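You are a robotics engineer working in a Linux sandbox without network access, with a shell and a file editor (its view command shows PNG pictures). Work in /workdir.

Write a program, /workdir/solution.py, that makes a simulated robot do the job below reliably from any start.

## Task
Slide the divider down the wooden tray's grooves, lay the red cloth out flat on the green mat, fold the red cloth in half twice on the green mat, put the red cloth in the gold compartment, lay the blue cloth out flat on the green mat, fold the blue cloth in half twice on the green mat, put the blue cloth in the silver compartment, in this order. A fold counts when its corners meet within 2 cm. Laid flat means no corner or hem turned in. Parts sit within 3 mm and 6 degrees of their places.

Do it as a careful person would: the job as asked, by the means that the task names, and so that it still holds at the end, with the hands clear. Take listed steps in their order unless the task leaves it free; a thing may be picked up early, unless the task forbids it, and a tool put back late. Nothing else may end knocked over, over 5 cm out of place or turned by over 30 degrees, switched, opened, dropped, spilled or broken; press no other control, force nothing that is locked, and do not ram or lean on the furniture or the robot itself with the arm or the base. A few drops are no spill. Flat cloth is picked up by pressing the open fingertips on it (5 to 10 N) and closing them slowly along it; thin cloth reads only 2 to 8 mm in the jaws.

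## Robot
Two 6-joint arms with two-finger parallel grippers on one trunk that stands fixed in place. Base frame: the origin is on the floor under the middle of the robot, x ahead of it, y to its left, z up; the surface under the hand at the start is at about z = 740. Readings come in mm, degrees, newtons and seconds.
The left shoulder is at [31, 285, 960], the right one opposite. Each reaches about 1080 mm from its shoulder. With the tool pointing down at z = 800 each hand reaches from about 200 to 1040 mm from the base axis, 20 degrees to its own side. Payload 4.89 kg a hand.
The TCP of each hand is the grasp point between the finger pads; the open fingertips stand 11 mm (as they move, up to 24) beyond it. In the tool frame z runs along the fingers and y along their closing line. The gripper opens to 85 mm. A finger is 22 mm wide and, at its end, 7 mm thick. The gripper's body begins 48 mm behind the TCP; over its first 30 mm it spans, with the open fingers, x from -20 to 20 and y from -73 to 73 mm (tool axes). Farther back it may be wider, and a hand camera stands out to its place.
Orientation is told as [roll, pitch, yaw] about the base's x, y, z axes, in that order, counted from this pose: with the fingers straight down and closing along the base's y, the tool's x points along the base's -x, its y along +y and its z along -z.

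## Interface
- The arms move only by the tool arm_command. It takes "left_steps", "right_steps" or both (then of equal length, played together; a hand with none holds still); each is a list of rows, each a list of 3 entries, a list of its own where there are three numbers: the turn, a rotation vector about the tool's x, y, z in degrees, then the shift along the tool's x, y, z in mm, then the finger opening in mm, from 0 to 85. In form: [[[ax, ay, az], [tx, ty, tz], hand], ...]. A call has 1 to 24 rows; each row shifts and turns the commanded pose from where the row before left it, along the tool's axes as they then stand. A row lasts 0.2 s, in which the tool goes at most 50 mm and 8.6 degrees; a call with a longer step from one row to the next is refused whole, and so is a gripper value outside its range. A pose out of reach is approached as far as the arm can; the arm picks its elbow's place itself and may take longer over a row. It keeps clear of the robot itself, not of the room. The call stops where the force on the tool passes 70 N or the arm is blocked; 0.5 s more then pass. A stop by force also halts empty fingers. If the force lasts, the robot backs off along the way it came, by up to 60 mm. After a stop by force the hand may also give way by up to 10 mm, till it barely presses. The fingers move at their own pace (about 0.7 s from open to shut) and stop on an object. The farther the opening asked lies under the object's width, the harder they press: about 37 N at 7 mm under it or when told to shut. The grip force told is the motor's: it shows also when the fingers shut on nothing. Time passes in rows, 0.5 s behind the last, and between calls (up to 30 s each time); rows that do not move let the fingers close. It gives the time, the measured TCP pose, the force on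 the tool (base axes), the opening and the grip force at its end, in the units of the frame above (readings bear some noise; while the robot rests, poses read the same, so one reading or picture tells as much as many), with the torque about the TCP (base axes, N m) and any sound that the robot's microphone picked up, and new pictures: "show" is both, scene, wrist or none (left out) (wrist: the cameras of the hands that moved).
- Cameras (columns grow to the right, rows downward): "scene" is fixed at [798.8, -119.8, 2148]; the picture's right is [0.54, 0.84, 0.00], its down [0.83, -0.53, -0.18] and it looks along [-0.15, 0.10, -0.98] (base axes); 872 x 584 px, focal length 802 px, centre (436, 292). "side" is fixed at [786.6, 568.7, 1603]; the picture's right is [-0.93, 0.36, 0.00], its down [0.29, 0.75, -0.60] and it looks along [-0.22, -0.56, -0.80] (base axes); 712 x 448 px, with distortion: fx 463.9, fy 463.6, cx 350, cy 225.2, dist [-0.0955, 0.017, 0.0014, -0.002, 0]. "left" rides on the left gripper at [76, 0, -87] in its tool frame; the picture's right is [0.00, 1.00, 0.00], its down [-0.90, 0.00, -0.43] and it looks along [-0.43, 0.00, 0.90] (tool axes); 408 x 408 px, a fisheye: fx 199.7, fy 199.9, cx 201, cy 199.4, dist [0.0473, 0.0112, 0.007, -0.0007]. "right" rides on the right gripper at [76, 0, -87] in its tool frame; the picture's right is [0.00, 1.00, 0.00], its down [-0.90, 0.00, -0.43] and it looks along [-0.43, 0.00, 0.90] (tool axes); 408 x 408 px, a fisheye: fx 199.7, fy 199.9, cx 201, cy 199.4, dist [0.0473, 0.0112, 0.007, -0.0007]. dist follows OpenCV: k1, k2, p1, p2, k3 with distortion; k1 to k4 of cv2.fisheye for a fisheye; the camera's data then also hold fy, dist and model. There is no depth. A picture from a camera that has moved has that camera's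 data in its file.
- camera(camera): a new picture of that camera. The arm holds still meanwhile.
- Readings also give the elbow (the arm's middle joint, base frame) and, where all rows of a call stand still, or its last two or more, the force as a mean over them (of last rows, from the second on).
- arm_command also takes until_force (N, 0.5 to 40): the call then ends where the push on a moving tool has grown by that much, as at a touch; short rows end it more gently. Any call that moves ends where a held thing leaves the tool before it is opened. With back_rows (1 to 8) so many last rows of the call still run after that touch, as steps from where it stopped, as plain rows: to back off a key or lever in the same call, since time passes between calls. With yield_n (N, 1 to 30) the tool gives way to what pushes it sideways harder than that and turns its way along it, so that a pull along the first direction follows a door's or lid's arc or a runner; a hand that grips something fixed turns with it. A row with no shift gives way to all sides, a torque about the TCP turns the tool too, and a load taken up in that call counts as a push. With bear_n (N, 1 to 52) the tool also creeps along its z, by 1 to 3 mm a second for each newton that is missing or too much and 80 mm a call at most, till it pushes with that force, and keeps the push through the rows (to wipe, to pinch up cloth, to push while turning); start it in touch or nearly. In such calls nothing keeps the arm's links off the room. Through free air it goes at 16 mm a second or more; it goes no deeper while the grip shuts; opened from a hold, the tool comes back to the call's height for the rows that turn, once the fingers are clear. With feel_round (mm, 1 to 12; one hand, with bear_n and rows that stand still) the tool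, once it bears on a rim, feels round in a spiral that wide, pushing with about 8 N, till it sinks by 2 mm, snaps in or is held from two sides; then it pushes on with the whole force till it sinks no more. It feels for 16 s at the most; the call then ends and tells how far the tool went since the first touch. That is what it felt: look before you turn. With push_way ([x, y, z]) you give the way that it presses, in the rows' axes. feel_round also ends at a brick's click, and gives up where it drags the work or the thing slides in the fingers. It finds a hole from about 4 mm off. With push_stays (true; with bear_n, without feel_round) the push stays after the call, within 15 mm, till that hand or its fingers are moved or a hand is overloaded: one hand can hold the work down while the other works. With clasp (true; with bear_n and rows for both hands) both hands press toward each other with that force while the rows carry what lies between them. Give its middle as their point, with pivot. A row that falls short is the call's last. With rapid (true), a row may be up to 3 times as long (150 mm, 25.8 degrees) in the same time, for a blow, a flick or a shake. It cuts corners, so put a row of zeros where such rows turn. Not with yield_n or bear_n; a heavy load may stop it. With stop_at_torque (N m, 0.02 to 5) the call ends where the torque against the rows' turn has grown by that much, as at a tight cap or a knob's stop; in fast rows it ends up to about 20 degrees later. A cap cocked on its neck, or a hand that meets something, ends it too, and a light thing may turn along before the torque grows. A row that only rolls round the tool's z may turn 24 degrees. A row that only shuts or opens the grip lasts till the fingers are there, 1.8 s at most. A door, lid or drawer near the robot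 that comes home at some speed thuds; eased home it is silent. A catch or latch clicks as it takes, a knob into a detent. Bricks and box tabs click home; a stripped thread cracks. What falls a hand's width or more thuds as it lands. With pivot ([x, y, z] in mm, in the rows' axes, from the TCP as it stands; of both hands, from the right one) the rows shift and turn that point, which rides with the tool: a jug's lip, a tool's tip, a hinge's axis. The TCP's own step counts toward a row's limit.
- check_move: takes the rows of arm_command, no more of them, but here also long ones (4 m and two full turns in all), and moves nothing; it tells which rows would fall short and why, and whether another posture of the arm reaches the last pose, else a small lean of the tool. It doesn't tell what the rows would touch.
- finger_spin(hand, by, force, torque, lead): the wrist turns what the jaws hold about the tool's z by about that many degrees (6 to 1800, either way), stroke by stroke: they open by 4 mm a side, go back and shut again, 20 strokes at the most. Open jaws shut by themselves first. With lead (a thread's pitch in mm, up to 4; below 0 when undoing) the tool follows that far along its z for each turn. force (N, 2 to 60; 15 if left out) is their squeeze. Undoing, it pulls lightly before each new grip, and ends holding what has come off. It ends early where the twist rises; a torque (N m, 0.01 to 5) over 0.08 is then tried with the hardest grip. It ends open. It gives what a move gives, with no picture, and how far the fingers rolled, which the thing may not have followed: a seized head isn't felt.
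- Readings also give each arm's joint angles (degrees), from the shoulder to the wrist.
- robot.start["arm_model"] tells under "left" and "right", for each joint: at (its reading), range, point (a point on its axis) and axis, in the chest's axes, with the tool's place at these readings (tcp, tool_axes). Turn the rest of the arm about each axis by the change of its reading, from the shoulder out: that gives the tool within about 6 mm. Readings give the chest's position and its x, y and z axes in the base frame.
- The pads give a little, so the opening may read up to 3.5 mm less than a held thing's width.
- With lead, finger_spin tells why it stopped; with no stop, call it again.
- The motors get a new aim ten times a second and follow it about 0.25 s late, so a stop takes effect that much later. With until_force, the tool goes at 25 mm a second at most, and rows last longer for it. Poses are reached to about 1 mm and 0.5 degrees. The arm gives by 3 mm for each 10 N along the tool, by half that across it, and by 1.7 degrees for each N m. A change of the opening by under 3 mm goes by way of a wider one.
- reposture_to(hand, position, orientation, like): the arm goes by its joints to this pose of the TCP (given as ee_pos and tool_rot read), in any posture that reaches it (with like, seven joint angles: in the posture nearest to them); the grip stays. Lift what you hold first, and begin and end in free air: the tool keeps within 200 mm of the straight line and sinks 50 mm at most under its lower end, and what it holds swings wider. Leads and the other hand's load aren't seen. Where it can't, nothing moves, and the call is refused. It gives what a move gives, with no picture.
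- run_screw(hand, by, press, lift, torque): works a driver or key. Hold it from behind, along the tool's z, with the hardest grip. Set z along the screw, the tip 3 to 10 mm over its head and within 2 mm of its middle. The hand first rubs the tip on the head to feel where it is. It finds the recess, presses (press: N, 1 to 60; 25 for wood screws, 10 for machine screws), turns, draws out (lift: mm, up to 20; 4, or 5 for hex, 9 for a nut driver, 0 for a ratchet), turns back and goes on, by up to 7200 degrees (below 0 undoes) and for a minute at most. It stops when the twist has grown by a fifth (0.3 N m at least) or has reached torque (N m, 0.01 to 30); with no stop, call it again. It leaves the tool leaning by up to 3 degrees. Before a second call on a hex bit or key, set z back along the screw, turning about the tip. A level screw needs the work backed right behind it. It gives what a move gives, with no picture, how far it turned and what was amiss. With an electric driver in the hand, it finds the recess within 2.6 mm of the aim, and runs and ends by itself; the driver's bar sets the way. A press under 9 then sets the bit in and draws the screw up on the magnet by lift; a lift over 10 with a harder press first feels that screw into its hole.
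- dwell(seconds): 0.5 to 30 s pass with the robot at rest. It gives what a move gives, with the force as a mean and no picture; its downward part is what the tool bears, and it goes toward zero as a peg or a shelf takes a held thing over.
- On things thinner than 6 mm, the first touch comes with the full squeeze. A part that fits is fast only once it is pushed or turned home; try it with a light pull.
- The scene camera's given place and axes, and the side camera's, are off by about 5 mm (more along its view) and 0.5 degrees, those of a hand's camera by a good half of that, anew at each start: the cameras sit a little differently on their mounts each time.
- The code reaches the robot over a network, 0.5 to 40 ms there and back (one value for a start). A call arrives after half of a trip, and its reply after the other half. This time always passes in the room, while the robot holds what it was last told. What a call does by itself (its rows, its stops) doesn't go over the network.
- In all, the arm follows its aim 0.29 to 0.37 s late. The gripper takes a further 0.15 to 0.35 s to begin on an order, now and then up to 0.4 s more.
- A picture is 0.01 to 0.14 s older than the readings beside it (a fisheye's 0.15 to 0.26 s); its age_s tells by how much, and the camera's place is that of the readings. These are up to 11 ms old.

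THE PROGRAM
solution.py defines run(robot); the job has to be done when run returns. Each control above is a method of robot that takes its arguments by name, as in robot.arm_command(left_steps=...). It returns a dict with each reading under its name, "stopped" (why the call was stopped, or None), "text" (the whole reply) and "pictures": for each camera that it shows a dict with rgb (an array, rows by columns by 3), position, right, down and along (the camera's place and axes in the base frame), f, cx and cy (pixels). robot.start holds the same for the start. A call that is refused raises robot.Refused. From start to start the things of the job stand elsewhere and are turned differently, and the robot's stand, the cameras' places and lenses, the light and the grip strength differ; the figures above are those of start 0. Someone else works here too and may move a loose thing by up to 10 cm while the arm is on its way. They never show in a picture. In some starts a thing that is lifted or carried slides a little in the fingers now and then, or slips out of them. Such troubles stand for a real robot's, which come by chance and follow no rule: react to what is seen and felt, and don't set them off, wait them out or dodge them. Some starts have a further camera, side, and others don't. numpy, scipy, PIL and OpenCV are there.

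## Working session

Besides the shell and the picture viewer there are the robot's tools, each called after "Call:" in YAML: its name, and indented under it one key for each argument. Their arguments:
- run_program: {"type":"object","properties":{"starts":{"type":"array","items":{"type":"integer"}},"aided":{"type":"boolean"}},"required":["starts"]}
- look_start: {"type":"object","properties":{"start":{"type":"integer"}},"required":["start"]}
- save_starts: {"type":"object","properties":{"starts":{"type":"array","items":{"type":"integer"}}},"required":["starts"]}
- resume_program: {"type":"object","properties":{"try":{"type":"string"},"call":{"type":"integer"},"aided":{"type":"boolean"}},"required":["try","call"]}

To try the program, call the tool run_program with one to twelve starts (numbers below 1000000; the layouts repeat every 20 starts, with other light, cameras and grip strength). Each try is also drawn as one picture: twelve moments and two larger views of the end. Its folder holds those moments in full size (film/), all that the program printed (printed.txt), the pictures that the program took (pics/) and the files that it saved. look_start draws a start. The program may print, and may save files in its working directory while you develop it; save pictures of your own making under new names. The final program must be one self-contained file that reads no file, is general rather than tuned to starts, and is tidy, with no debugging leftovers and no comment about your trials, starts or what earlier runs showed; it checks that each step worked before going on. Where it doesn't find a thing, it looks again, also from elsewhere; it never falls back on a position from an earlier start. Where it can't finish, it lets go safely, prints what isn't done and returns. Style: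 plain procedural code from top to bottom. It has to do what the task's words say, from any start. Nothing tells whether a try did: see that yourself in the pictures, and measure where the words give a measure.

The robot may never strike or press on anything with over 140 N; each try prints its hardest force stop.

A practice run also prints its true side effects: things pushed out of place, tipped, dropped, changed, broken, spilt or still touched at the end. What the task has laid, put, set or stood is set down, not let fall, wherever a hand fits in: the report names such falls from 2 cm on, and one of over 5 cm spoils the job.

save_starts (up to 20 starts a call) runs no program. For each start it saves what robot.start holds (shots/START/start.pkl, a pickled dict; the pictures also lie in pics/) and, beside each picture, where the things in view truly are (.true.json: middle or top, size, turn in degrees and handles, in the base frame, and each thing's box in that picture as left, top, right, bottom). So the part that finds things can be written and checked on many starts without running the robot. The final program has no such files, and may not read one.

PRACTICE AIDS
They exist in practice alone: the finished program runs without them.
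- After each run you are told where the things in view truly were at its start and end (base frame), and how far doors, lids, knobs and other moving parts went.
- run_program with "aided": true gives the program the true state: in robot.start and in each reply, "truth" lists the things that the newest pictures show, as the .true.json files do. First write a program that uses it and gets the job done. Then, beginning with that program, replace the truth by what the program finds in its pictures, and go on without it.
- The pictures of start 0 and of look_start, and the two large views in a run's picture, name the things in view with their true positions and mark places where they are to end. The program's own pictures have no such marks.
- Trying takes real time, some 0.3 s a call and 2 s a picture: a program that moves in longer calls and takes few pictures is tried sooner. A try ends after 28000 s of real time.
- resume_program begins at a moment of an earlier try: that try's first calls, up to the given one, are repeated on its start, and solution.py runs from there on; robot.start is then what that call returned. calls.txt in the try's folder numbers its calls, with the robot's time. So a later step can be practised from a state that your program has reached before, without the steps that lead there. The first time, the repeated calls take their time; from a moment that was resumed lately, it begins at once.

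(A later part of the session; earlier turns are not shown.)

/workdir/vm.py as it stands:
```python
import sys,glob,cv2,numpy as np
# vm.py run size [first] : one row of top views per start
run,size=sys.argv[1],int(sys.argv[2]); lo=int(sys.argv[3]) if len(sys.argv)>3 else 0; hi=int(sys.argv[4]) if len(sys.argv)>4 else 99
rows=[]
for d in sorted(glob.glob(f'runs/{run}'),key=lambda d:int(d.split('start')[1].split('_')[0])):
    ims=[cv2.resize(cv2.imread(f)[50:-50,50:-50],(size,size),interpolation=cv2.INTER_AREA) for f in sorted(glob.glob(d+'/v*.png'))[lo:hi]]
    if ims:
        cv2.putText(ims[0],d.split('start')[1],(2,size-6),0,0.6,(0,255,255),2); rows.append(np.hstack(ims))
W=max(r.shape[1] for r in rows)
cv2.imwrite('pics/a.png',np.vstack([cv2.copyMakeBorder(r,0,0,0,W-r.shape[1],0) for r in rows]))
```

Call:
run_program:
  starts: [0,1,2,3,4,5,6,7,8]
  aided: true

```text
start 0: the program ran to its end; ended at 173 s after 81 calls; force stops 0; side effects: none; picture: runs/008_start0/film.png
truly, at the start (base frame, mm): dark divider middle [853.0, 51.0, 767.0], turned -119.0 degrees; red cloth middle [553.0, -291.0, 758.0]; green mat top [614.0, 15.0, 741.0], turned -90.0 degrees; gold compartment top [527.0, 330.0, 745.0], turned -90.0 degrees; blue cloth middle [728.0, -291.0, 757.0]; silver compartment top [701.0, 330.0, 745.0], turned -90.0 degrees; wooden cloth tray middle [614.0, 330.0, 760.0], turned -90.0 degrees; scrap tray middle [649.0, -510.0, 751.0], turned -90.0 degrees; knurled filter nut middle [639.0, -660.0, 847.0], turned -90.0 degrees; filter cover middle [639.0, -660.0, 802.0], turned -90.0 degrees; clogged cartridge middle [534.0, -560.0, 763.0], turned -90.0 degrees; purple case middle [589.0, 495.0, 753.0], turned -97.0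 degrees; white case middle [679.0, 490.0, 753.0], turned -85.0 degrees; filter leaflet middle [948.0, -660.0, 873.0], turned -90.0 degrees; slotted block middle [853.0, 51.0, 747.0], turned -119.0 degrees
truly, at the end (base frame, mm): dark divider middle [850.0, 53.0, 767.0], turned -119.0 degrees; red cloth middle [616.0, 16.0, 744.0]; green mat top [614.0, 15.0, 741.0], turned -90.0 degrees; gold compartment top [527.0, 330.0, 745.0], turned -90.0 degrees; blue cloth middle [728.0, -291.0, 757.0]; silver compartment top [701.0, 330.0, 745.0], turned -90.0 degrees; wooden cloth tray middle [614.0, 330.0, 760.0], turned -90.0 degrees; slotted block middle [853.0, 51.0, 747.0], turned -119.0 degrees; purple case middle [589.0, 495.0, 753.0], turned -97.0 degrees; white case middle [679.0, 490.0, 753.0], turned -85.0 degrees
truly, parts that move: mailer right front ear turns from 90 (shut) to 0 (open) degrees: 0 at the start, 0 to 0 on the way, 0 at the end; mailer right side turns from 90 (shut) to 0 (open) degrees: 0 at the start, 0 to 0 on the way, 0 at the end; mailer right back ear turns from 90 (shut) to 0 (open) degrees: 0 at the start, 0 to 0 on the way, 0 at the end; mailer right lid wing turns from 90 (shut) to 0 (open) degrees: 0 at the start, 0 to 0 on the way, 0 at the end; mailer front wall turns from 90 (shut) to 0 (open) degrees: -0 at the start, -0 to -0 on the way, -0 at the end; mailer wall top turns from 90 (shut) to 0 (open) degrees: -0 at the start, -0 to -0 on the way, -0 at the end; mailer inner wall turns from 90 (shut) to 0 (open) degrees: -0 at the start, -0 to -0 on the way, -0 at the end

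start 1: the program ran to its end; ended at 206 s after 87 calls; force stops 0; side effects: none; picture: runs/008_start1/film.png
truly, at the start (base frame, mm): dark divider middle [840.0, 78.0, 767.0], turned -72.0 degrees; red cloth middle [553.0, -291.0, 758.0]; green mat top [614.0, 15.0, 741.0], turned -90.0 degrees; gold compartment top [527.0, 330.0, 745.0], turned -90.0 degrees; blue cloth middle [729.0, -291.0, 757.0]; silver compartment top [701.0, 330.0, 745.0], turned -90.0 degrees; scrap tray middle [649.0, -510.0, 751.0], turned -90.0 degrees; wooden cloth tray middle [614.0, 330.0, 760.0], turned -90.0 degrees; clogged cartridge middle [534.0, -560.0, 763.0], turned -90.0 degrees; knurled filter nut middle [639.0, -660.0, 847.0], turned -90.0 degrees; filter cover middle [639.0, -660.0, 802.0], turned -90.0 degrees; purple case middle [589.0, 495.0, 753.0], turned -97.0 degrees; slotted block middle [840.0, 78.0, 747.0], turned -72.0 degrees
truly, at the end (base frame, mm): dark divider middle [837.0, 78.0, 767.0], turned -72.0 degrees; red cloth middle [553.0, -291.0, 758.0]; green mat top [614.0, 15.0, 741.0], turned -90.0 degrees; gold compartment top [527.0, 330.0, 745.0], turned -90.0 degrees; blue cloth middle [581.0, 68.0, 745.0]; silver compartment top [701.0, 330.0, 745.0], turned -90.0 degrees; wooden cloth tray middle [614.0, 330.0, 760.0], turned -90.0 degrees; slotted block middle [840.0, 78.0, 747.0], turned -72.0 degrees; purple case middle [589.0, 495.0, 753.0], turned -97.0 degrees; white case middle [679.0, 490.0, 753.0], turned -85.0 degrees
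truly, parts that move: mailer right front ear turns from 90 (shut) to 0 (open) degrees: 0 at the start, 0 to 0 on the way, 0 at the end; mailer right side turns from 90 (shut) to 0 (open) degrees: 0 at the start, 0 to 0 on the way, 0 at the end; mailer right back ear turns from 90 (shut) to 0 (open) degrees: 0 at the start, 0 to 0 on the way, 0 at the end; mailer right lid wing turns from 90 (shut) to 0 (open) degrees: 0 at the start, 0 to 0 on the way, 0 at the end; mailer front wall turns from 90 (shut) to 0 (open) degrees: -0 at the start, -0 to -0 on the way, -0 at the end; mailer wall top turns from 90 (shut) to 0 (open) degrees: -0 at the start, -0 to -0 on the way, -0 at the end; mailer inner wall turns from 90 (shut) to 0 (open) degrees: -0 at the start, -0 to -0 on the way, -0 at the end

start 2: the program ran to its end; ended at 130 s after 60 calls; force stops 0; side effects: none; picture: runs/008_start2/film.png
truly, at the start (base frame, mm): dark divider middle [830.0, 71.0, 767.0], turned -85.0 degrees; red cloth middle [553.0, -291.0, 758.0]; green mat top [614.0, 15.0, 741.0], turned -90.0 degrees; gold compartment top [527.0, 330.0, 745.0], turned -90.0 degrees; blue cloth middle [728.0, -291.0, 757.0]; silver compartment top [701.0, 330.0, 745.0], turned -90.0 degrees; wooden cloth tray middle [614.0, 330.0, 760.0], turned -90.0 degrees; scrap tray middle [649.0, -510.0, 751.0], turned -90.0 degrees; clogged cartridge middle [534.0, -560.0, 763.0], turned -90.0 degrees; knurled filter nut middle [639.0, -660.0, 847.0], turned -90.0 degrees; filter cover middle [639.0, -660.0, 802.0], turned -90.0 degrees; purple case middle [589.0, 495.0, 753.0], turned -97.0 degrees
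truly, at the end (base frame, mm): dark divider middle [830.0, 71.0, 767.0], turned -85.0 degrees; red cloth middle [615.0, -17.0, 746.0]; green mat top [614.0, 15.0, 741.0], turned -90.0 degrees; gold compartment top [527.0, 330.0, 745.0], turned -90.0 degrees; blue cloth middle [728.0, -291.0, 757.0]; silver compartment top [701.0, 330.0, 745.0], turned -90.0 degrees; slotted block middle [830.0, 71.0, 747.0], turned -85.0 degrees; wooden cloth tray middle [614.0, 330.0, 760.0], turned -90.0 degrees; white case middle [679.0, 490.0, 753.0], turned -85.0 degrees; purple case middle [589.0, 495.0, 753.0], turned -97.0 degrees
truly, parts that move: mailer right front ear turns from 90 (shut) to 0 (open) degrees: 0 at the start, 0 to 0 on the way, 0 at the end; mailer right side turns from 90 (shut) to 0 (open) degrees: 0 at the start, 0 to 0 on the way, 0 at the end; mailer right back ear turns from 90 (shut) to 0 (open) degrees: 0 at the start, 0 to 0 on the way, 0 at the end; mailer right lid wing turns from 90 (shut) to 0 (open) degrees: 0 at the start, 0 to 0 on the way, 0 at the end; mailer front wall turns from 90 (shut) to 0 (open) degrees: -0 at the start, -0 to -0 on the way, -0 at the end; mailer wall top turns from 90 (shut) to 0 (open) degrees: -0 at the start, -0 to -0 on the way, -0 at the end; mailer inner wall turns from 90 (shut) to 0 (open) degrees: -0 at the start, -0 to -0 on the way, -0 at the end

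start 3: the program ran to its end; ended at 122 s after 55 calls; force stops 0; side effects: none; picture: runs/008_start3/film.png
truly, at the start (base frame, mm): dark divider middle [841.0, 115.0, 767.0], turned -69.0 degrees; red cloth middle [553.0, -291.0, 758.0]; green mat top [614.0, 15.0, 741.0], turned -90.0 degrees; gold compartment top [527.0, 330.0, 745.0], turned -90.0 degrees; blue cloth middle [729.0, -291.0, 757.0]; silver compartment top [701.0, 330.0, 745.0], turned -90.0 degrees; wooden cloth tray middle [614.0, 330.0, 760.0], turned -90.0 degrees; scrap tray middle [649.0, -510.0, 751.0], turned -90.0 degrees; slotted block middle [841.0, 115.0, 747.0], turned -69.0 degrees; white case middle [679.0, 490.0, 753.0], turned -85.0 degrees; clogged cartridge middle [534.0, -560.0, 763.0], turned -90.0 degrees; purple case middle [589.0, 495.0, 753.0], turned -97.0 degrees; knurled filter nut middle [639.0, -660.0, 847.0], turned -90.0 degrees; filter cover middle [639.0, -660.0, 802.0], turned -90.0 degrees; mailer right back ear middle [657.0, 580.0, 741.0], turned to 0.0 degrees (shut 90.0, open 0.0); mailer right lid wing middle [730.0, 590.0, 741.0], turned to 0.0 degrees (shut 90.0, open 0.0)
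truly, at the end (base frame, mm): dark divider middle [841.0, 115.0, 767.0], turned -69.0 degrees; red cloth middle [553.0, -291.0, 758.0]; green mat top [614.0, 15.0, 741.0], turned -90.0 degrees; gold compartment top [527.0, 330.0, 745.0], turned -90.0 degrees; blue cloth middle [646.0, -22.0, 749.0]; silver compartment top [701.0, 330.0, 745.0], turned -90.0 degrees; slotted block middle [841.0, 115.0, 747.0], turned -69.0 degrees; wooden cloth tray middle [614.0, 330.0, 760.0], turned -90.0 degrees; white case middle [679.0, 490.0, 753.0], turned -85.0 degrees; purple case middle [589.0, 495.0, 753.0], turned -97.0 degrees
truly, parts that move: mailer right back ear turns from 90 (shut) to 0 (open) degrees: 0 at the start, 0 to 0 on the way, 0 at the end; mailer right lid wing turns from 90 (shut) to 0 (open) degrees: 0 at the start, 0 to 0 on the way, 0 at the end; mailer right front ear turns from 90 (shut) to 0 (open) degrees: 0 at the start, 0 to 0 on the way, 0 at the end; mailer right side turns from 90 (shut) to 0 (open) degrees: 0 at the start, 0 to 0 on the way, 0 at the end; mailer front wall turns from 90 (shut) to 0 (open) degrees: -0 at the start, -0 to -0 on the way, -0 at the end; mailer wall top turns from 90 (shut) to 0 (open) degrees: -0 at the start, -0 to -0 on the way, -0 at the end; mailer inner wall turns from 90 (shut) to 0 (open) degrees: -0 at the start, -0 to -0 on the way, -0 at the end

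start 4: the program ran to its end; ended at 190 s after 81 calls; force stops 0; side effects: none; picture: runs/008_start4/film.png
truly, at the start (base frame, mm): dark divider middle [835.0, 177.0, 767.0], turned -103.0 degrees; red cloth middle [553.0, -291.0, 758.0]; green mat top [614.0, 15.0, 741.0], turned -90.0 degrees; gold compartment top [527.0, 330.0, 745.0], turned -90.0 degrees; blue cloth middle [728.0, -291.0, 757.0]; silver compartment top [701.0, 330.0, 745.0], turned -90.0 degrees; wooden cloth tray middle [614.0, 330.0, 760.0], turned -90.0 degrees; scrap tray middle [649.0, -510.0, 751.0], turned -90.0 degrees; slotted block middle [835.0, 177.0, 747.0], turned -103.0 degrees; clogged cartridge middle [534.0, -560.0, 763.0], turned -90.0 degrees; knurled filter nut middle [639.0, -660.0, 847.0], turned -90.0 degrees; filter cover middle [639.0, -660.0, 802.0], turned -90.0 degrees; white case middle [679.0, 490.0, 753.0], turned -85.0 degrees; purple case middle [589.0, 495.0, 753.0], turned -97.0 degrees; mailer right back ear middle [657.0, 580.0, 741.0], turned to 0.0 degrees (shut 90.0, open 0.0); mailer right lid wing middle [730.0, 590.0, 741.0], turned to 0.0 degrees (shut 90.0, open 0.0)
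truly, at the end (base frame, mm): dark divider middle [835.0, 177.0, 767.0], turned -103.0 degrees; red cloth middle [561.0, 29.0, 747.0]; green mat top [614.0, 15.0, 741.0], turned -90.0 degrees; gold compartment top [527.0, 330.0, 745.0], turned -90.0 degrees; blue cloth middle [728.0, -291.0, 757.0]; silver compartment top [701.0, 330.0, 745.0], turned -90.0 degrees; wooden cloth tray middle [614.0, 330.0, 760.0], turned -90.0 degrees; slotted block middle [835.0, 177.0, 747.0], turned -103.0 degrees; purple case middle [589.0, 495.0, 753.0], turned -97.0 degrees; white case middle [679.0, 490.0, 753.0], turned -85.0 degrees; scrap tray middle [649.0, -510.0, 751.0], turned -90.0 degrees
truly, parts that move: mailer right back ear turns from 90 (shut) to 0 (open) degrees: 0 at the start, 0 to 0 on the way, 0 at the end; mailer right lid wing turns from 90 (shut) to 0 (open) degrees: 0 at the start, 0 to 0 on the way, 0 at the end; mailer right front ear turns from 90 (shut) to 0 (open) degrees: 0 at the start, 0 to 0 on the way, 0 at the end; mailer right side turns from 90 (shut) to 0 (open) degrees: 0 at the start, 0 to 0 on the way, 0 at the end; mailer front wall turns from 90 (shut) to 0 (open) degrees: -0 at the start, -0 to -0 on the way, -0 at the end; mailer wall top turns from 90 (shut) to 0 (open) degrees: -0 at the start, -0 to -0 on the way, -0 at the end; mailer inner wall turns from 90 (shut) to 0 (open) degrees: -0 at the start, -0 to -0 on the way, -0 at the end

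start 5: the program ran to its end; ended at 173 s after 79 calls; force stops 0; side effects: none; picture: runs/008_start5/film.png
truly, at the start (base frame, mm): dark divider middle [850.0, 134.0, 767.0], turned -117.0 degrees; red cloth middle [553.0, -291.0, 758.0]; green mat top [614.0, 15.0, 741.0], turned -90.0 degrees; gold compartment top [527.0, 330.0, 745.0], turned -90.0 degrees; blue cloth middle [728.0, -291.0, 757.0]; silver compartment top [701.0, 330.0, 745.0], turned -90.0 degrees; wooden cloth tray middle [614.0, 330.0, 760.0], turned -90.0 degrees; scrap tray middle [649.0, -510.0, 751.0], turned -90.0 degrees; clogged cartridge middle [534.0, -560.0, 763.0], turned -90.0 degrees; knurled filter nut middle [639.0, -660.0, 847.0], turned -90.0 degrees; filter cover middle [639.0, -660.0, 802.0], turned -90.0 degrees; purple case middle [589.0, 495.0, 753.0], turned -97.0 degrees; white case middle [679.0, 490.0, 753.0], turned -85.0 degrees; slotted block middle [850.0, 134.0, 747.0], turned -117.0 degrees
truly, at the end (base frame, mm): dark divider middle [850.0, 134.0, 767.0], turned -117.0 degrees; red cloth middle [553.0, -290.0, 757.0]; green mat top [614.0, 15.0, 741.0], turned -90.0 degrees; gold compartment top [527.0, 330.0, 745.0], turned -90.0 degrees; blue cloth middle [629.0, 16.0, 744.0]; silver compartment top [701.0, 330.0, 745.0], turned -90.0 degrees; slotted block middle [850.0, 134.0, 747.0], turned -117.0 degrees; wooden cloth tray middle [614.0, 330.0, 760.0], turned -90.0 degrees; white case middle [679.0, 490.0, 753.0], turned -85.0 degrees; purple case middle [589.0, 495.0, 753.0], turned -97.0 degrees; scrap tray middle [649.0, -510.0, 751.0], turned -90.0 degrees
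truly, parts that move: mailer right front ear turns from 90 (shut) to 0 (open) degrees: 0 at the start, 0 to 0 on the way, 0 at the end; mailer right side turns from 90 (shut) to 0 (open) degrees: 0 at the start, 0 to 0 on the way, 0 at the end; mailer right back ear turns from 90 (shut) to 0 (open) degrees: 0 at the start, 0 to 0 on the way, 0 at the end; mailer right lid wing turns from 90 (shut) to 0 (open) degrees: 0 at the start, 0 to 0 on the way, 0 at the end; mailer front wall turns from 90 (shut) to 0 (open) degrees: -0 at the start, -0 to -0 on the way, -0 at the end; mailer wall top turns from 90 (shut) to 0 (open) degrees: -0 at the start, -0 to -0 on the way, -0 at the end; mailer inner wall turns from 90 (shut) to 0 (open) degrees: -0 at the start, -0 to -0 on the way, -0 at the end

start 6: the program ran to its end; ended at 202 s after 93 calls; force stops 0; side effects: none; picture: runs/008_start6/film.png
truly, at the start (base frame, mm): dark divider middle [836.0, -5.0, 767.0], turned -74.0 degrees; red cloth middle [553.0, -291.0, 758.0]; green mat top [614.0, 15.0, 741.0], turned -90.0 degrees; gold compartment top [527.0, 330.0, 745.0], turned -90.0 degrees; blue cloth middle [729.0, -291.0, 757.0]; silver compartment top [701.0, 330.0, 745.0], turned -90.0 degrees; wooden cloth tray middle [614.0, 330.0, 760.0], turned -90.0 degrees; clogged cartridge middle [534.0, -560.0, 763.0], turned -90.0 degrees; scrap tray middle [649.0, -510.0, 751.0], turned -90.0 degrees; purple case middle [589.0, 495.0, 753.0], turned -97.0 degrees; knurled filter nut middle [639.0, -660.0, 847.0], turned -90.0 degrees; slotted block middle [836.0, -5.0, 747.0], turned -74.0 degrees; white case middle [679.0, 490.0, 753.0], turned -85.0 degrees; filter cover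 middle [639.0, -660.0, 802.0], turned -90.0 degrees
truly, at the end (base frame, mm): dark divider middle [833.0, -6.0, 767.0], turned -74.0 degrees; red cloth middle [536.0, 337.0, 759.0]; green mat top [614.0, 15.0, 741.0], turned -90.0 degrees; gold compartment top [527.0, 330.0, 745.0], turned -90.0 degrees; blue cloth middle [728.0, -291.0, 757.0]; silver compartment top [701.0, 330.0, 745.0], turned -90.0 degrees; wooden cloth tray middle [614.0, 330.0, 760.0], turned -90.0 degrees; purple case middle [589.0, 495.0, 753.0], turned -97.0 degrees; white case middle [679.0, 490.0, 753.0], turned -85.0 degrees; clogged cartridge middle [534.0, -560.0, 763.0], turned -90.0 degrees; mailer right side middle [582.0, 580.0, 741.0], turned to 0.0 degrees (shut 90.0, open 0.0); mailer right back ear middle [657.0, 580.0, 741.0], turned to 0.0 degrees (shut 90.0, open 0.0); mailer right front ear middle [506.0, 580.0, 741.0], turned to 0.0 degrees (shut 90.0, open 0.0); scrap tray middle [649.0, -510.0, 751.0], turned -90.0 degrees; mailer right lid wing middle [730.0, 590.0, 741.0], turned to 0.0 degrees (shut 90.0, open 0.0); knurled filter nut middle [639.0, -660.0, 847.0], turned -90.0 degrees
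truly, parts that move: mailer right front ear turns from 90 (shut) to 0 (open) degrees: 0 at the start, 0 to 0 on the way, 0 at the end; mailer right side turns from 90 (shut) to 0 (open) degrees: 0 at the start, 0 to 0 on the way, 0 at the end; mailer right back ear turns from 90 (shut) to 0 (open) degrees: 0 at the start, 0 to 0 on the way, 0 at the end; mailer right lid wing turns from 90 (shut) to 0 (open) degrees: 0 at the start, 0 to 0 on the way, 0 at the end; mailer front wall turns from 90 (shut) to 0 (open) degrees: -0 at the start, -0 to -0 on the way, -0 at the end; mailer wall top turns from 90 (shut) to 0 (open) degrees: -0 at the start, -0 to -0 on the way, -0 at the end; mailer inner wall turns from 90 (shut) to 0 (open) degrees: -0 at the start, -0 to -0 on the way, -0 at the end

start 7: the program ran to its end; ended at 185 s after 75 calls; force stops 0; side effects: none; picture: runs/008_start7/film.png
truly, at the start (base frame, mm): dark divider middle [860.0, 138.0, 767.0], turned -70.0 degrees; red cloth middle [553.0, -291.0, 758.0]; green mat top [614.0, 15.0, 741.0], turned -90.0 degrees; gold compartment top [527.0, 330.0, 745.0], turned -90.0 degrees; blue cloth middle [728.0, -291.0, 757.0]; silver compartment top [701.0, 330.0, 745.0], turned -90.0 degrees; mailer right front ear middle [506.0, 580.0, 741.0], turned to 0.0 degrees (shut 90.0, open 0.0); mailer inner wall middle [464.0, 695.0, 741.0], turned to -0.0 degrees (shut 90.0, open 0.0); mailer wall top middle [485.0, 695.0, 741.0], turned to -0.0 degrees (shut 90.0, open 0.0); mailer front wall middle [507.0, 695.0, 741.0], turned to -0.0 degrees (shut 90.0, open 0.0); mailer right side middle [582.0, 580.0, 741.0], turned to 0.0 degrees (shut 90.0, open 0.0); purple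 case middle [589.0, 495.0, 753.0], turned -97.0 degrees; mailer middle [582.0, 695.0, 741.0], turned -90.0 degrees; scrap tray middle [649.0, -510.0, 751.0], turned -90.0 degrees; mailer left front ear middle [506.0, 810.0, 741.0], turned to 0.0 degrees (shut 90.0, open 0.0); mailer right back ear middle [657.0, 580.0, 741.0], turned to 0.0 degrees (shut 90.0, open 0.0)
truly, at the end (base frame, mm): dark divider middle [860.0, 138.0, 767.0], turned -70.0 degrees; red cloth middle [553.0, -290.0, 758.0]; green mat top [614.0, 15.0, 741.0], turned -90.0 degrees; gold compartment top [527.0, 330.0, 745.0], turned -90.0 degrees; blue cloth middle [572.0, 94.0, 747.0]; silver compartment top [701.0, 330.0, 745.0], turned -90.0 degrees; slotted block middle [860.0, 138.0, 747.0], turned -70.0 degrees; wooden cloth tray middle [614.0, 330.0, 760.0], turned -90.0 degrees; white case middle [679.0, 490.0, 753.0], turned -85.0 degrees; purple case middle [589.0, 495.0, 753.0], turned -97.0 degrees; scrap tray middle [649.0, -510.0, 751.0], turned -90.0 degrees
truly, parts that move: mailer right front ear turns from 90 (shut) to 0 (open) degrees: 0 at the start, 0 to 0 on the way, 0 at the end; mailer inner wall turns from 90 (shut) to 0 (open) degrees: -0 at the start, -0 to -0 on the way, -0 at the end; mailer wall top turns from 90 (shut) to 0 (open) degrees: -0 at the start, -0 to -0 on the way, -0 at the end; mailer front wall turns from 90 (shut) to 0 (open) degrees: -0 at the start, -0 to -0 on the way, -0 at the end; mailer right side turns from 90 (shut) to 0 (open) degrees: 0 at the start, 0 to 0 on the way, 0 at the end; mailer left front ear turns from 90 (shut) to 0 (open) degrees: 0 at the start, 0 to 0 on the way, 0 at the end; mailer right back ear turns from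 90 (shut) to 0 (open) degrees: 0 at the start, 0 to 0 on the way, 0 at the end; mailer right lid wing turns from 90 (shut) to 0 (open) degrees: 0 at the start, 0 to 0 on the way, 0 at the end

start 8: the program ran to its end; ended at 134 s after 60 calls; force stops 0; side effects: none; picture: runs/008_start8/film.png
truly, at the start (base frame, mm): dark divider middle [862.0, 191.0, 767.0], turned -64.0 degrees; red cloth middle [553.0, -291.0, 758.0]; green mat top [614.0, 15.0, 741.0], turned -90.0 degrees; gold compartment top [527.0, 330.0, 745.0], turned -90.0 degrees; blue cloth middle [728.0, -291.0, 757.0]; silver compartment top [701.0, 330.0, 745.0], turned -90.0 degrees; wooden cloth tray middle [614.0, 330.0, 760.0], turned -90.0 degrees; purple case middle [589.0, 495.0, 753.0], turned -97.0 degrees; scrap tray middle [649.0, -510.0, 751.0], turned -90.0 degrees; white case middle [679.0, 490.0, 753.0], turned -85.0 degrees; clogged cartridge middle [534.0, -560.0, 763.0], turned -90.0 degrees
truly, at the end (base frame, mm): dark divider middle [862.0, 191.0, 767.0], turned -64.0 degrees; red cloth middle [610.0, -13.0, 746.0]; green mat top [614.0, 15.0, 741.0], turned -90.0 degrees; gold compartment top [527.0, 330.0, 745.0], turned -90.0 degrees; blue cloth middle [728.0, -291.0, 757.0]; silver compartment top [701.0, 330.0, 745.0], turned -90.0 degrees; wooden cloth tray middle [614.0, 330.0, 760.0], turned -90.0 degrees; slotted block middle [862.0, 191.0, 747.0], turned -64.0 degrees; white case middle [679.0, 490.0, 753.0], turned -85.0 degrees; purple case middle [589.0, 495.0, 753.0], turned -97.0 degrees
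truly, parts that move: mailer right front ear turns from 90 (shut) to 0 (open) degrees: 0 at the start, 0 to 0 on the way, 0 at the end; mailer right side turns from 90 (shut) to 0 (open) degrees: 0 at the start, 0 to 0 on the way, 0 at the end; mailer right back ear turns from 90 (shut) to 0 (open) degrees: 0 at the start, 0 to 0 on the way, 0 at the end; mailer right lid wing turns from 90 (shut) to 0 (open) degrees: 0 at the start, 0 to 0 on the way, 0 at the end; mailer front wall turns from 90 (shut) to 0 (open) degrees: -0 at the start, -0 to -0 on the way, -0 at the end; mailer wall top turns from 90 (shut) to 0 (open) degrees: -0 at the start, -0 to -0 on the way, -0 at the end; mailer inner wall turns from 90 (shut) to 0 (open) degrees: -0 at the start, -0 to -0 on the way, -0 at the end
```

```bash
cd /workdir; python3 vm.py '008_*' 190 1; grep -E "Trace|Error|BOX|VARIANT" runs/008_*/log.txt | cut -c10-120; for s in 0 1 2 3 4 5 6 7 8; do echo $s $(grep PINCH runs/008_start$s/log.txt | cut -c14-); done
```

```text
start0/log.txt:   0.0 VARIANT red perp 40 28 7 7
start1/log.txt:   0.0 VARIANT blue para 40 28 7 -3
start2/log.txt:   0.0 VARIANT red diag 25 36 10 7
start3/log.txt:   0.0 VARIANT blue perp 25 36 10 7
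start4/log.txt:   0.0 VARIANT red para 50 28 7 -3
start5/log.txt:   0.0 VARIANT blue diag 50 28 7 7
start6/log.txt:   0.0 VARIANT red perp 40 36 10 7
start6/log.txt: 147.1 BOX 131.0 265.5
start6/log.txt: 172.7 BOX 151.1 211.2
start7/log.txt:   0.0 VARIANT blue para 40 36 10 -3
start8/log.txt:   0.0 VARIANT red diag 25 28 7 7
0 [2.4] [1.7, 1.5] [1.7, 1.9] [2.0, 2.2] [2.1, 2.2] [2.1, 2.2] [1.7, 2.1]
1 [8.3] [10.1] [5.6, 5.6] [0.0] [1.2] [7.9] [2.9, 2.0]
2 [1.6] [2.6, 4.0] [0.0, 0.0] [0.0, 0.0] [0.2, 0.0] [0.1, 0.0] [0.1, 0.0]
3 [1.5] [0.0, 1.5] [0.1, 1.9] [0.3, 1.8] [0.4, 1.7] [0.0, 2.1] [0.6, 1.5]
4 [2.4] [1.8, 2.1] [2.1, 2.7] [7.5, 7.7] [0.2, 1.7] [2.2] [2.1, 1.7]
5 [1.8] [1.5, 1.7] [2.0, 2.8] [4.4] [1.7, 2.1] [1.7, 1.0] [0.1, 1.7]
6 [6.0] [3.5, 1.1] [1.5, 1.0] [1.7, 2.0] [1.9, 1.6] [1.6, 1.6] [6.6]
7 [1.4] [1.8, 8.2] [1.6, 0.3] [0.2, 0.0] [1.8, 5.8] [7.7, 7.4] [6.1, 6.5]
8 [7.4] [1.8, 1.5] [0.2, 0.0] [0.0, 0.4] [0.2, 0.0] [0.0, 0.2] [0.2, 0.0]
```

View /workdir/pics/a.png

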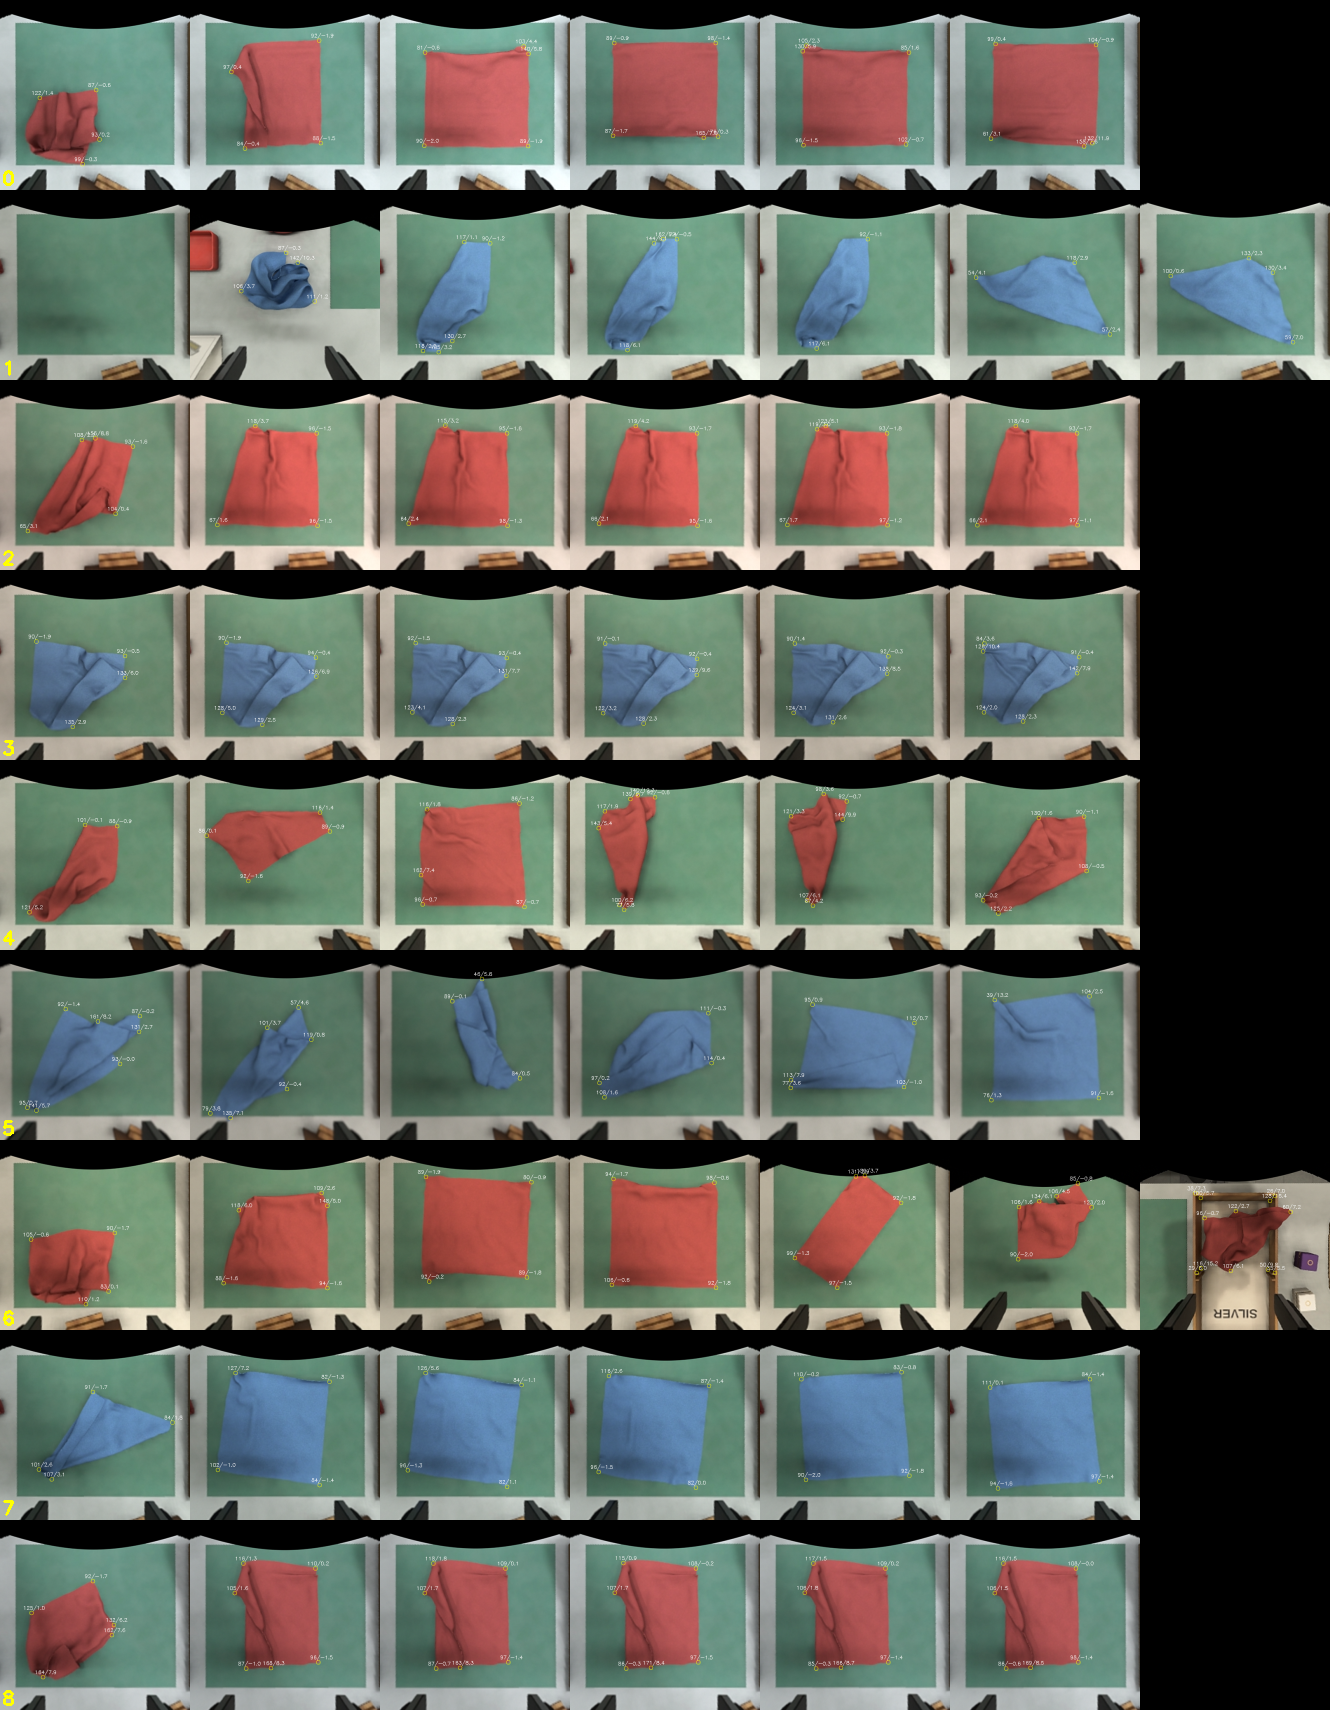

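```bash
cd /workdir && ls && cat dev/lib1.py
```

```text
dev
mont.py
pics
runs
shots
solution.py
start0
summ.py
vm.py
import time, pickle, json
import numpy as np, cv2
from scipy.spatial.transform import Rotation as Rot

R0 = np.diag([-1.0, 1.0, -1.0])
S = {}
HANDS = ('left', 'right')
IDS = {(530.2, 182.0): 0, (530.0, 182.6): 1, (558.9, 203.3): 2, (680.9, 247.4): 3, (683.3, 234.6): 4, (526.0, 194.1): 5, (579.3, 181.5): 6, (397.5, 591.0): 7, (559.1, 234.7): 8, (583.7, 130.8): 9, (514.0, 223.3): 10, (542.5, 141.5): 11}
def which(robot):
    p = robot.start['left_ee_pos']
    return IDS[min(IDS, key=lambda k: abs(k[0] - p[0]) + abs(k[1] - p[1]))]

def log(*a):
    with open('log.txt', 'a') as f:
        print('%6.1f' % S['last']['clock'], *[np.round(x, 1).tolist() if isinstance(x, (np.ndarray, float)) else x for x in a], file=f)

def unit(v):
    v = np.array(v, float)
    return v / np.linalg.norm(v)

def frame(z, x):
    z = unit(z)
    x = unit(np.array(x, float) - z * np.dot(x, z))
    return np.column_stack([x, np.cross(z, x), z])

def ang(v):
    return np.degrees(np.arctan2(v[1], v[0]))

def wrap(a, period=360.0, mid=0.0):
    return (a - mid + period / 2) % period - period / 2 + mid

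def rot(yaw=0, pitch=0, roll=0):
    return Rot.from_euler('xyz', [roll, pitch, yaw], degrees=True).as_matrix() @ R0

def note(r):
    if 'left_ee_pos' in r:
        S['last'] = r
    if r.get('truth') is not None:
        S['truth'] = r['truth']
    return r

def measured(h):
    r = S['last']
    a = r[h + '_tool_rot']
    return np.array(r[h + '_ee_pos'], float), rot(a[2], a[1], a[0])

def pose(h):
    return S['aim'][h]

def path_rows(h, way, counts):
    p, R = pose(h)
    rows = []
    for (q, Q, g), n in zip(way, counts):
        q = p if q is None else np.array(q, float)
        Q = R if Q is None else Q
        g = S['grip'][h] if g is None else g
        w = Rot.from_matrix(R.T @ Q).as_rotvec() / n
        d = (q - p) / n
        for i in range(n):
            rows.append([np.degrees(w).tolist(), (R.T @ d).tolist(), float(g)])
            R = R @ Rot.from_rotvec(w).as_matrix()
        p = q
        S['grip'][h] = g
    S['aim'][h] = (p, R)
    return rows

def path_counts(h, way, step, turn):
    p, R = pose(h)
    out = []
    for q, Q, g in way:
        q = p if q is None else np.array(q, float)
        Q = R if Q is None else Q
        a = np.degrees(Rot.from_matrix(R.T @ Q).magnitude())
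        out.append(max(1, int(np.ceil(max(np.linalg.norm(q - p) / step, a / turn)))))
        p, R = q, Q
    return out

def move(left=None, right=None, step=48, turn=8.4, counts=None, show=None, rest=0, **kw):
    ways = {h: list(w) + [(None, None, None)] * rest for h, w in (('left', left), ('right', right)) if w}
    if counts is None:
        counts = np.max([path_counts(h, w, step, turn) for h, w in ways.items()], axis=0)
    else:
        counts = list(counts) + [1] * rest
    rows = {h: path_rows(h, w, counts) for h, w in ways.items()}
    n = int(sum(counts))
    t = time.time()
    for i in range(0, n, 24):
        args = {h + '_steps': r[i:i + 24] for h, r in rows.items()}
        if show and i + 24 >= n:
            args['show'] = show
        r = note(S['robot'].arm_command(**args, **kw))
        if r['stopped']:
            break
    extra = [l for l in r['text'].splitlines() if not l.startswith(('left_', 'right_', 'chest', 'clock', 'left joints', 'right joints'))]
    log('move', n, 'real %.0f' % (time.time() - t), *['| %s e%s p%s r%s f%s o%s g%s' % (h[0], np.round(measured(h)[0] - pose(h)[0]).astype(int).tolist(), np.round(r[h + '_ee_pos'], 1).tolist(), np.round(r[h + '_tool_rot']).astype(int).tolist(), np.round(r.get(h + '_mean force', r[h + '_wrist_force'])).astype(int).tolist(), r[h + '_opening'], round(r[h+'_gripper_force'])) for h in ways], *(['EXTRA'] + extra if extra else []))
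    for h in ways:
        p, R = measured(h)
        if r['stopped']:
            S['aim'][h] = (p, R)
        elif 'bear_n' in kw:
            S['aim'][h] = (p, pose(h)[1])
        elif np.linalg.norm(p - pose(h)[0]) > (3 if rest > 1 else 12):
            log('RESYNC', h)
            S['aim'][h] = (p, R)
    return r

def snap(cam):
    r = note(S['robot'].camera(camera=cam))
    return r['pictures'][cam]

def truth(name):
    for t in S['truth']:
        if t['name'] == name:
            return t

def begin(robot):
    S['robot'] = robot
    note(robot.start)
    S['aim'] = {h: measured(h) for h in HANDS}
    S['grip'] = {h: min(85.0, max(0.0, robot.start[h + '_opening'])) if robot.start[h + '_gripper_force'] < 5 else 0.0 for h in HANDS}

def project(pic, pts):
    pts = np.asarray(pts, float)
    d = pts - np.asarray(pic['position'])
    x, y, z = d @ np.asarray(pic['right']), d @ np.asarray(pic['down']), d @ np.asarray(pic['along'])
    k = pic.get('dist')
    if pic.get('model') == 'fisheye':
        r = np.maximum(np.hypot(x, y), 1e-9)
        t = np.arctan2(r, z)
        s = t * (1 + k[0] * t**2 + k[1] * t**4 + k[2] * t**6 + k[3] * t**8) / r
        u, v = x * s, y * s
    else:
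        u, v = x / z, y / z
        if k is not None:
            r2 = u * u + v * v
            s = 1 + k[0] * r2 + k[1] * r2**2 + k[4] * r2**3
            u, v = u * s + 2 * k[2] * u * v + k[3] * (r2 + 2 * u * u), v * s + k[2] * (r2 + 2 * v * v) + 2 * k[3] * u * v
    return np.stack([pic['cx'] + pic['f'] * u, pic['cy'] + pic.get('fy', pic['f']) * v], -1)

def top_view(pic, centre, half, z=741.0, res=1.0):
    """Rows run along the base's x, columns along its y."""
    a = np.arange(-half, half + res / 2, res)
    X, Y = np.meshgrid(centre[0] + a, centre[1] + a, indexing='ij')
    uv = project(pic, np.stack([X, Y, np.full_like(X, z)], -1)).astype(np.float32)
    return cv2.remap(pic['rgb'], uv[..., 0], uv[..., 1], cv2.INTER_CUBIC)
```

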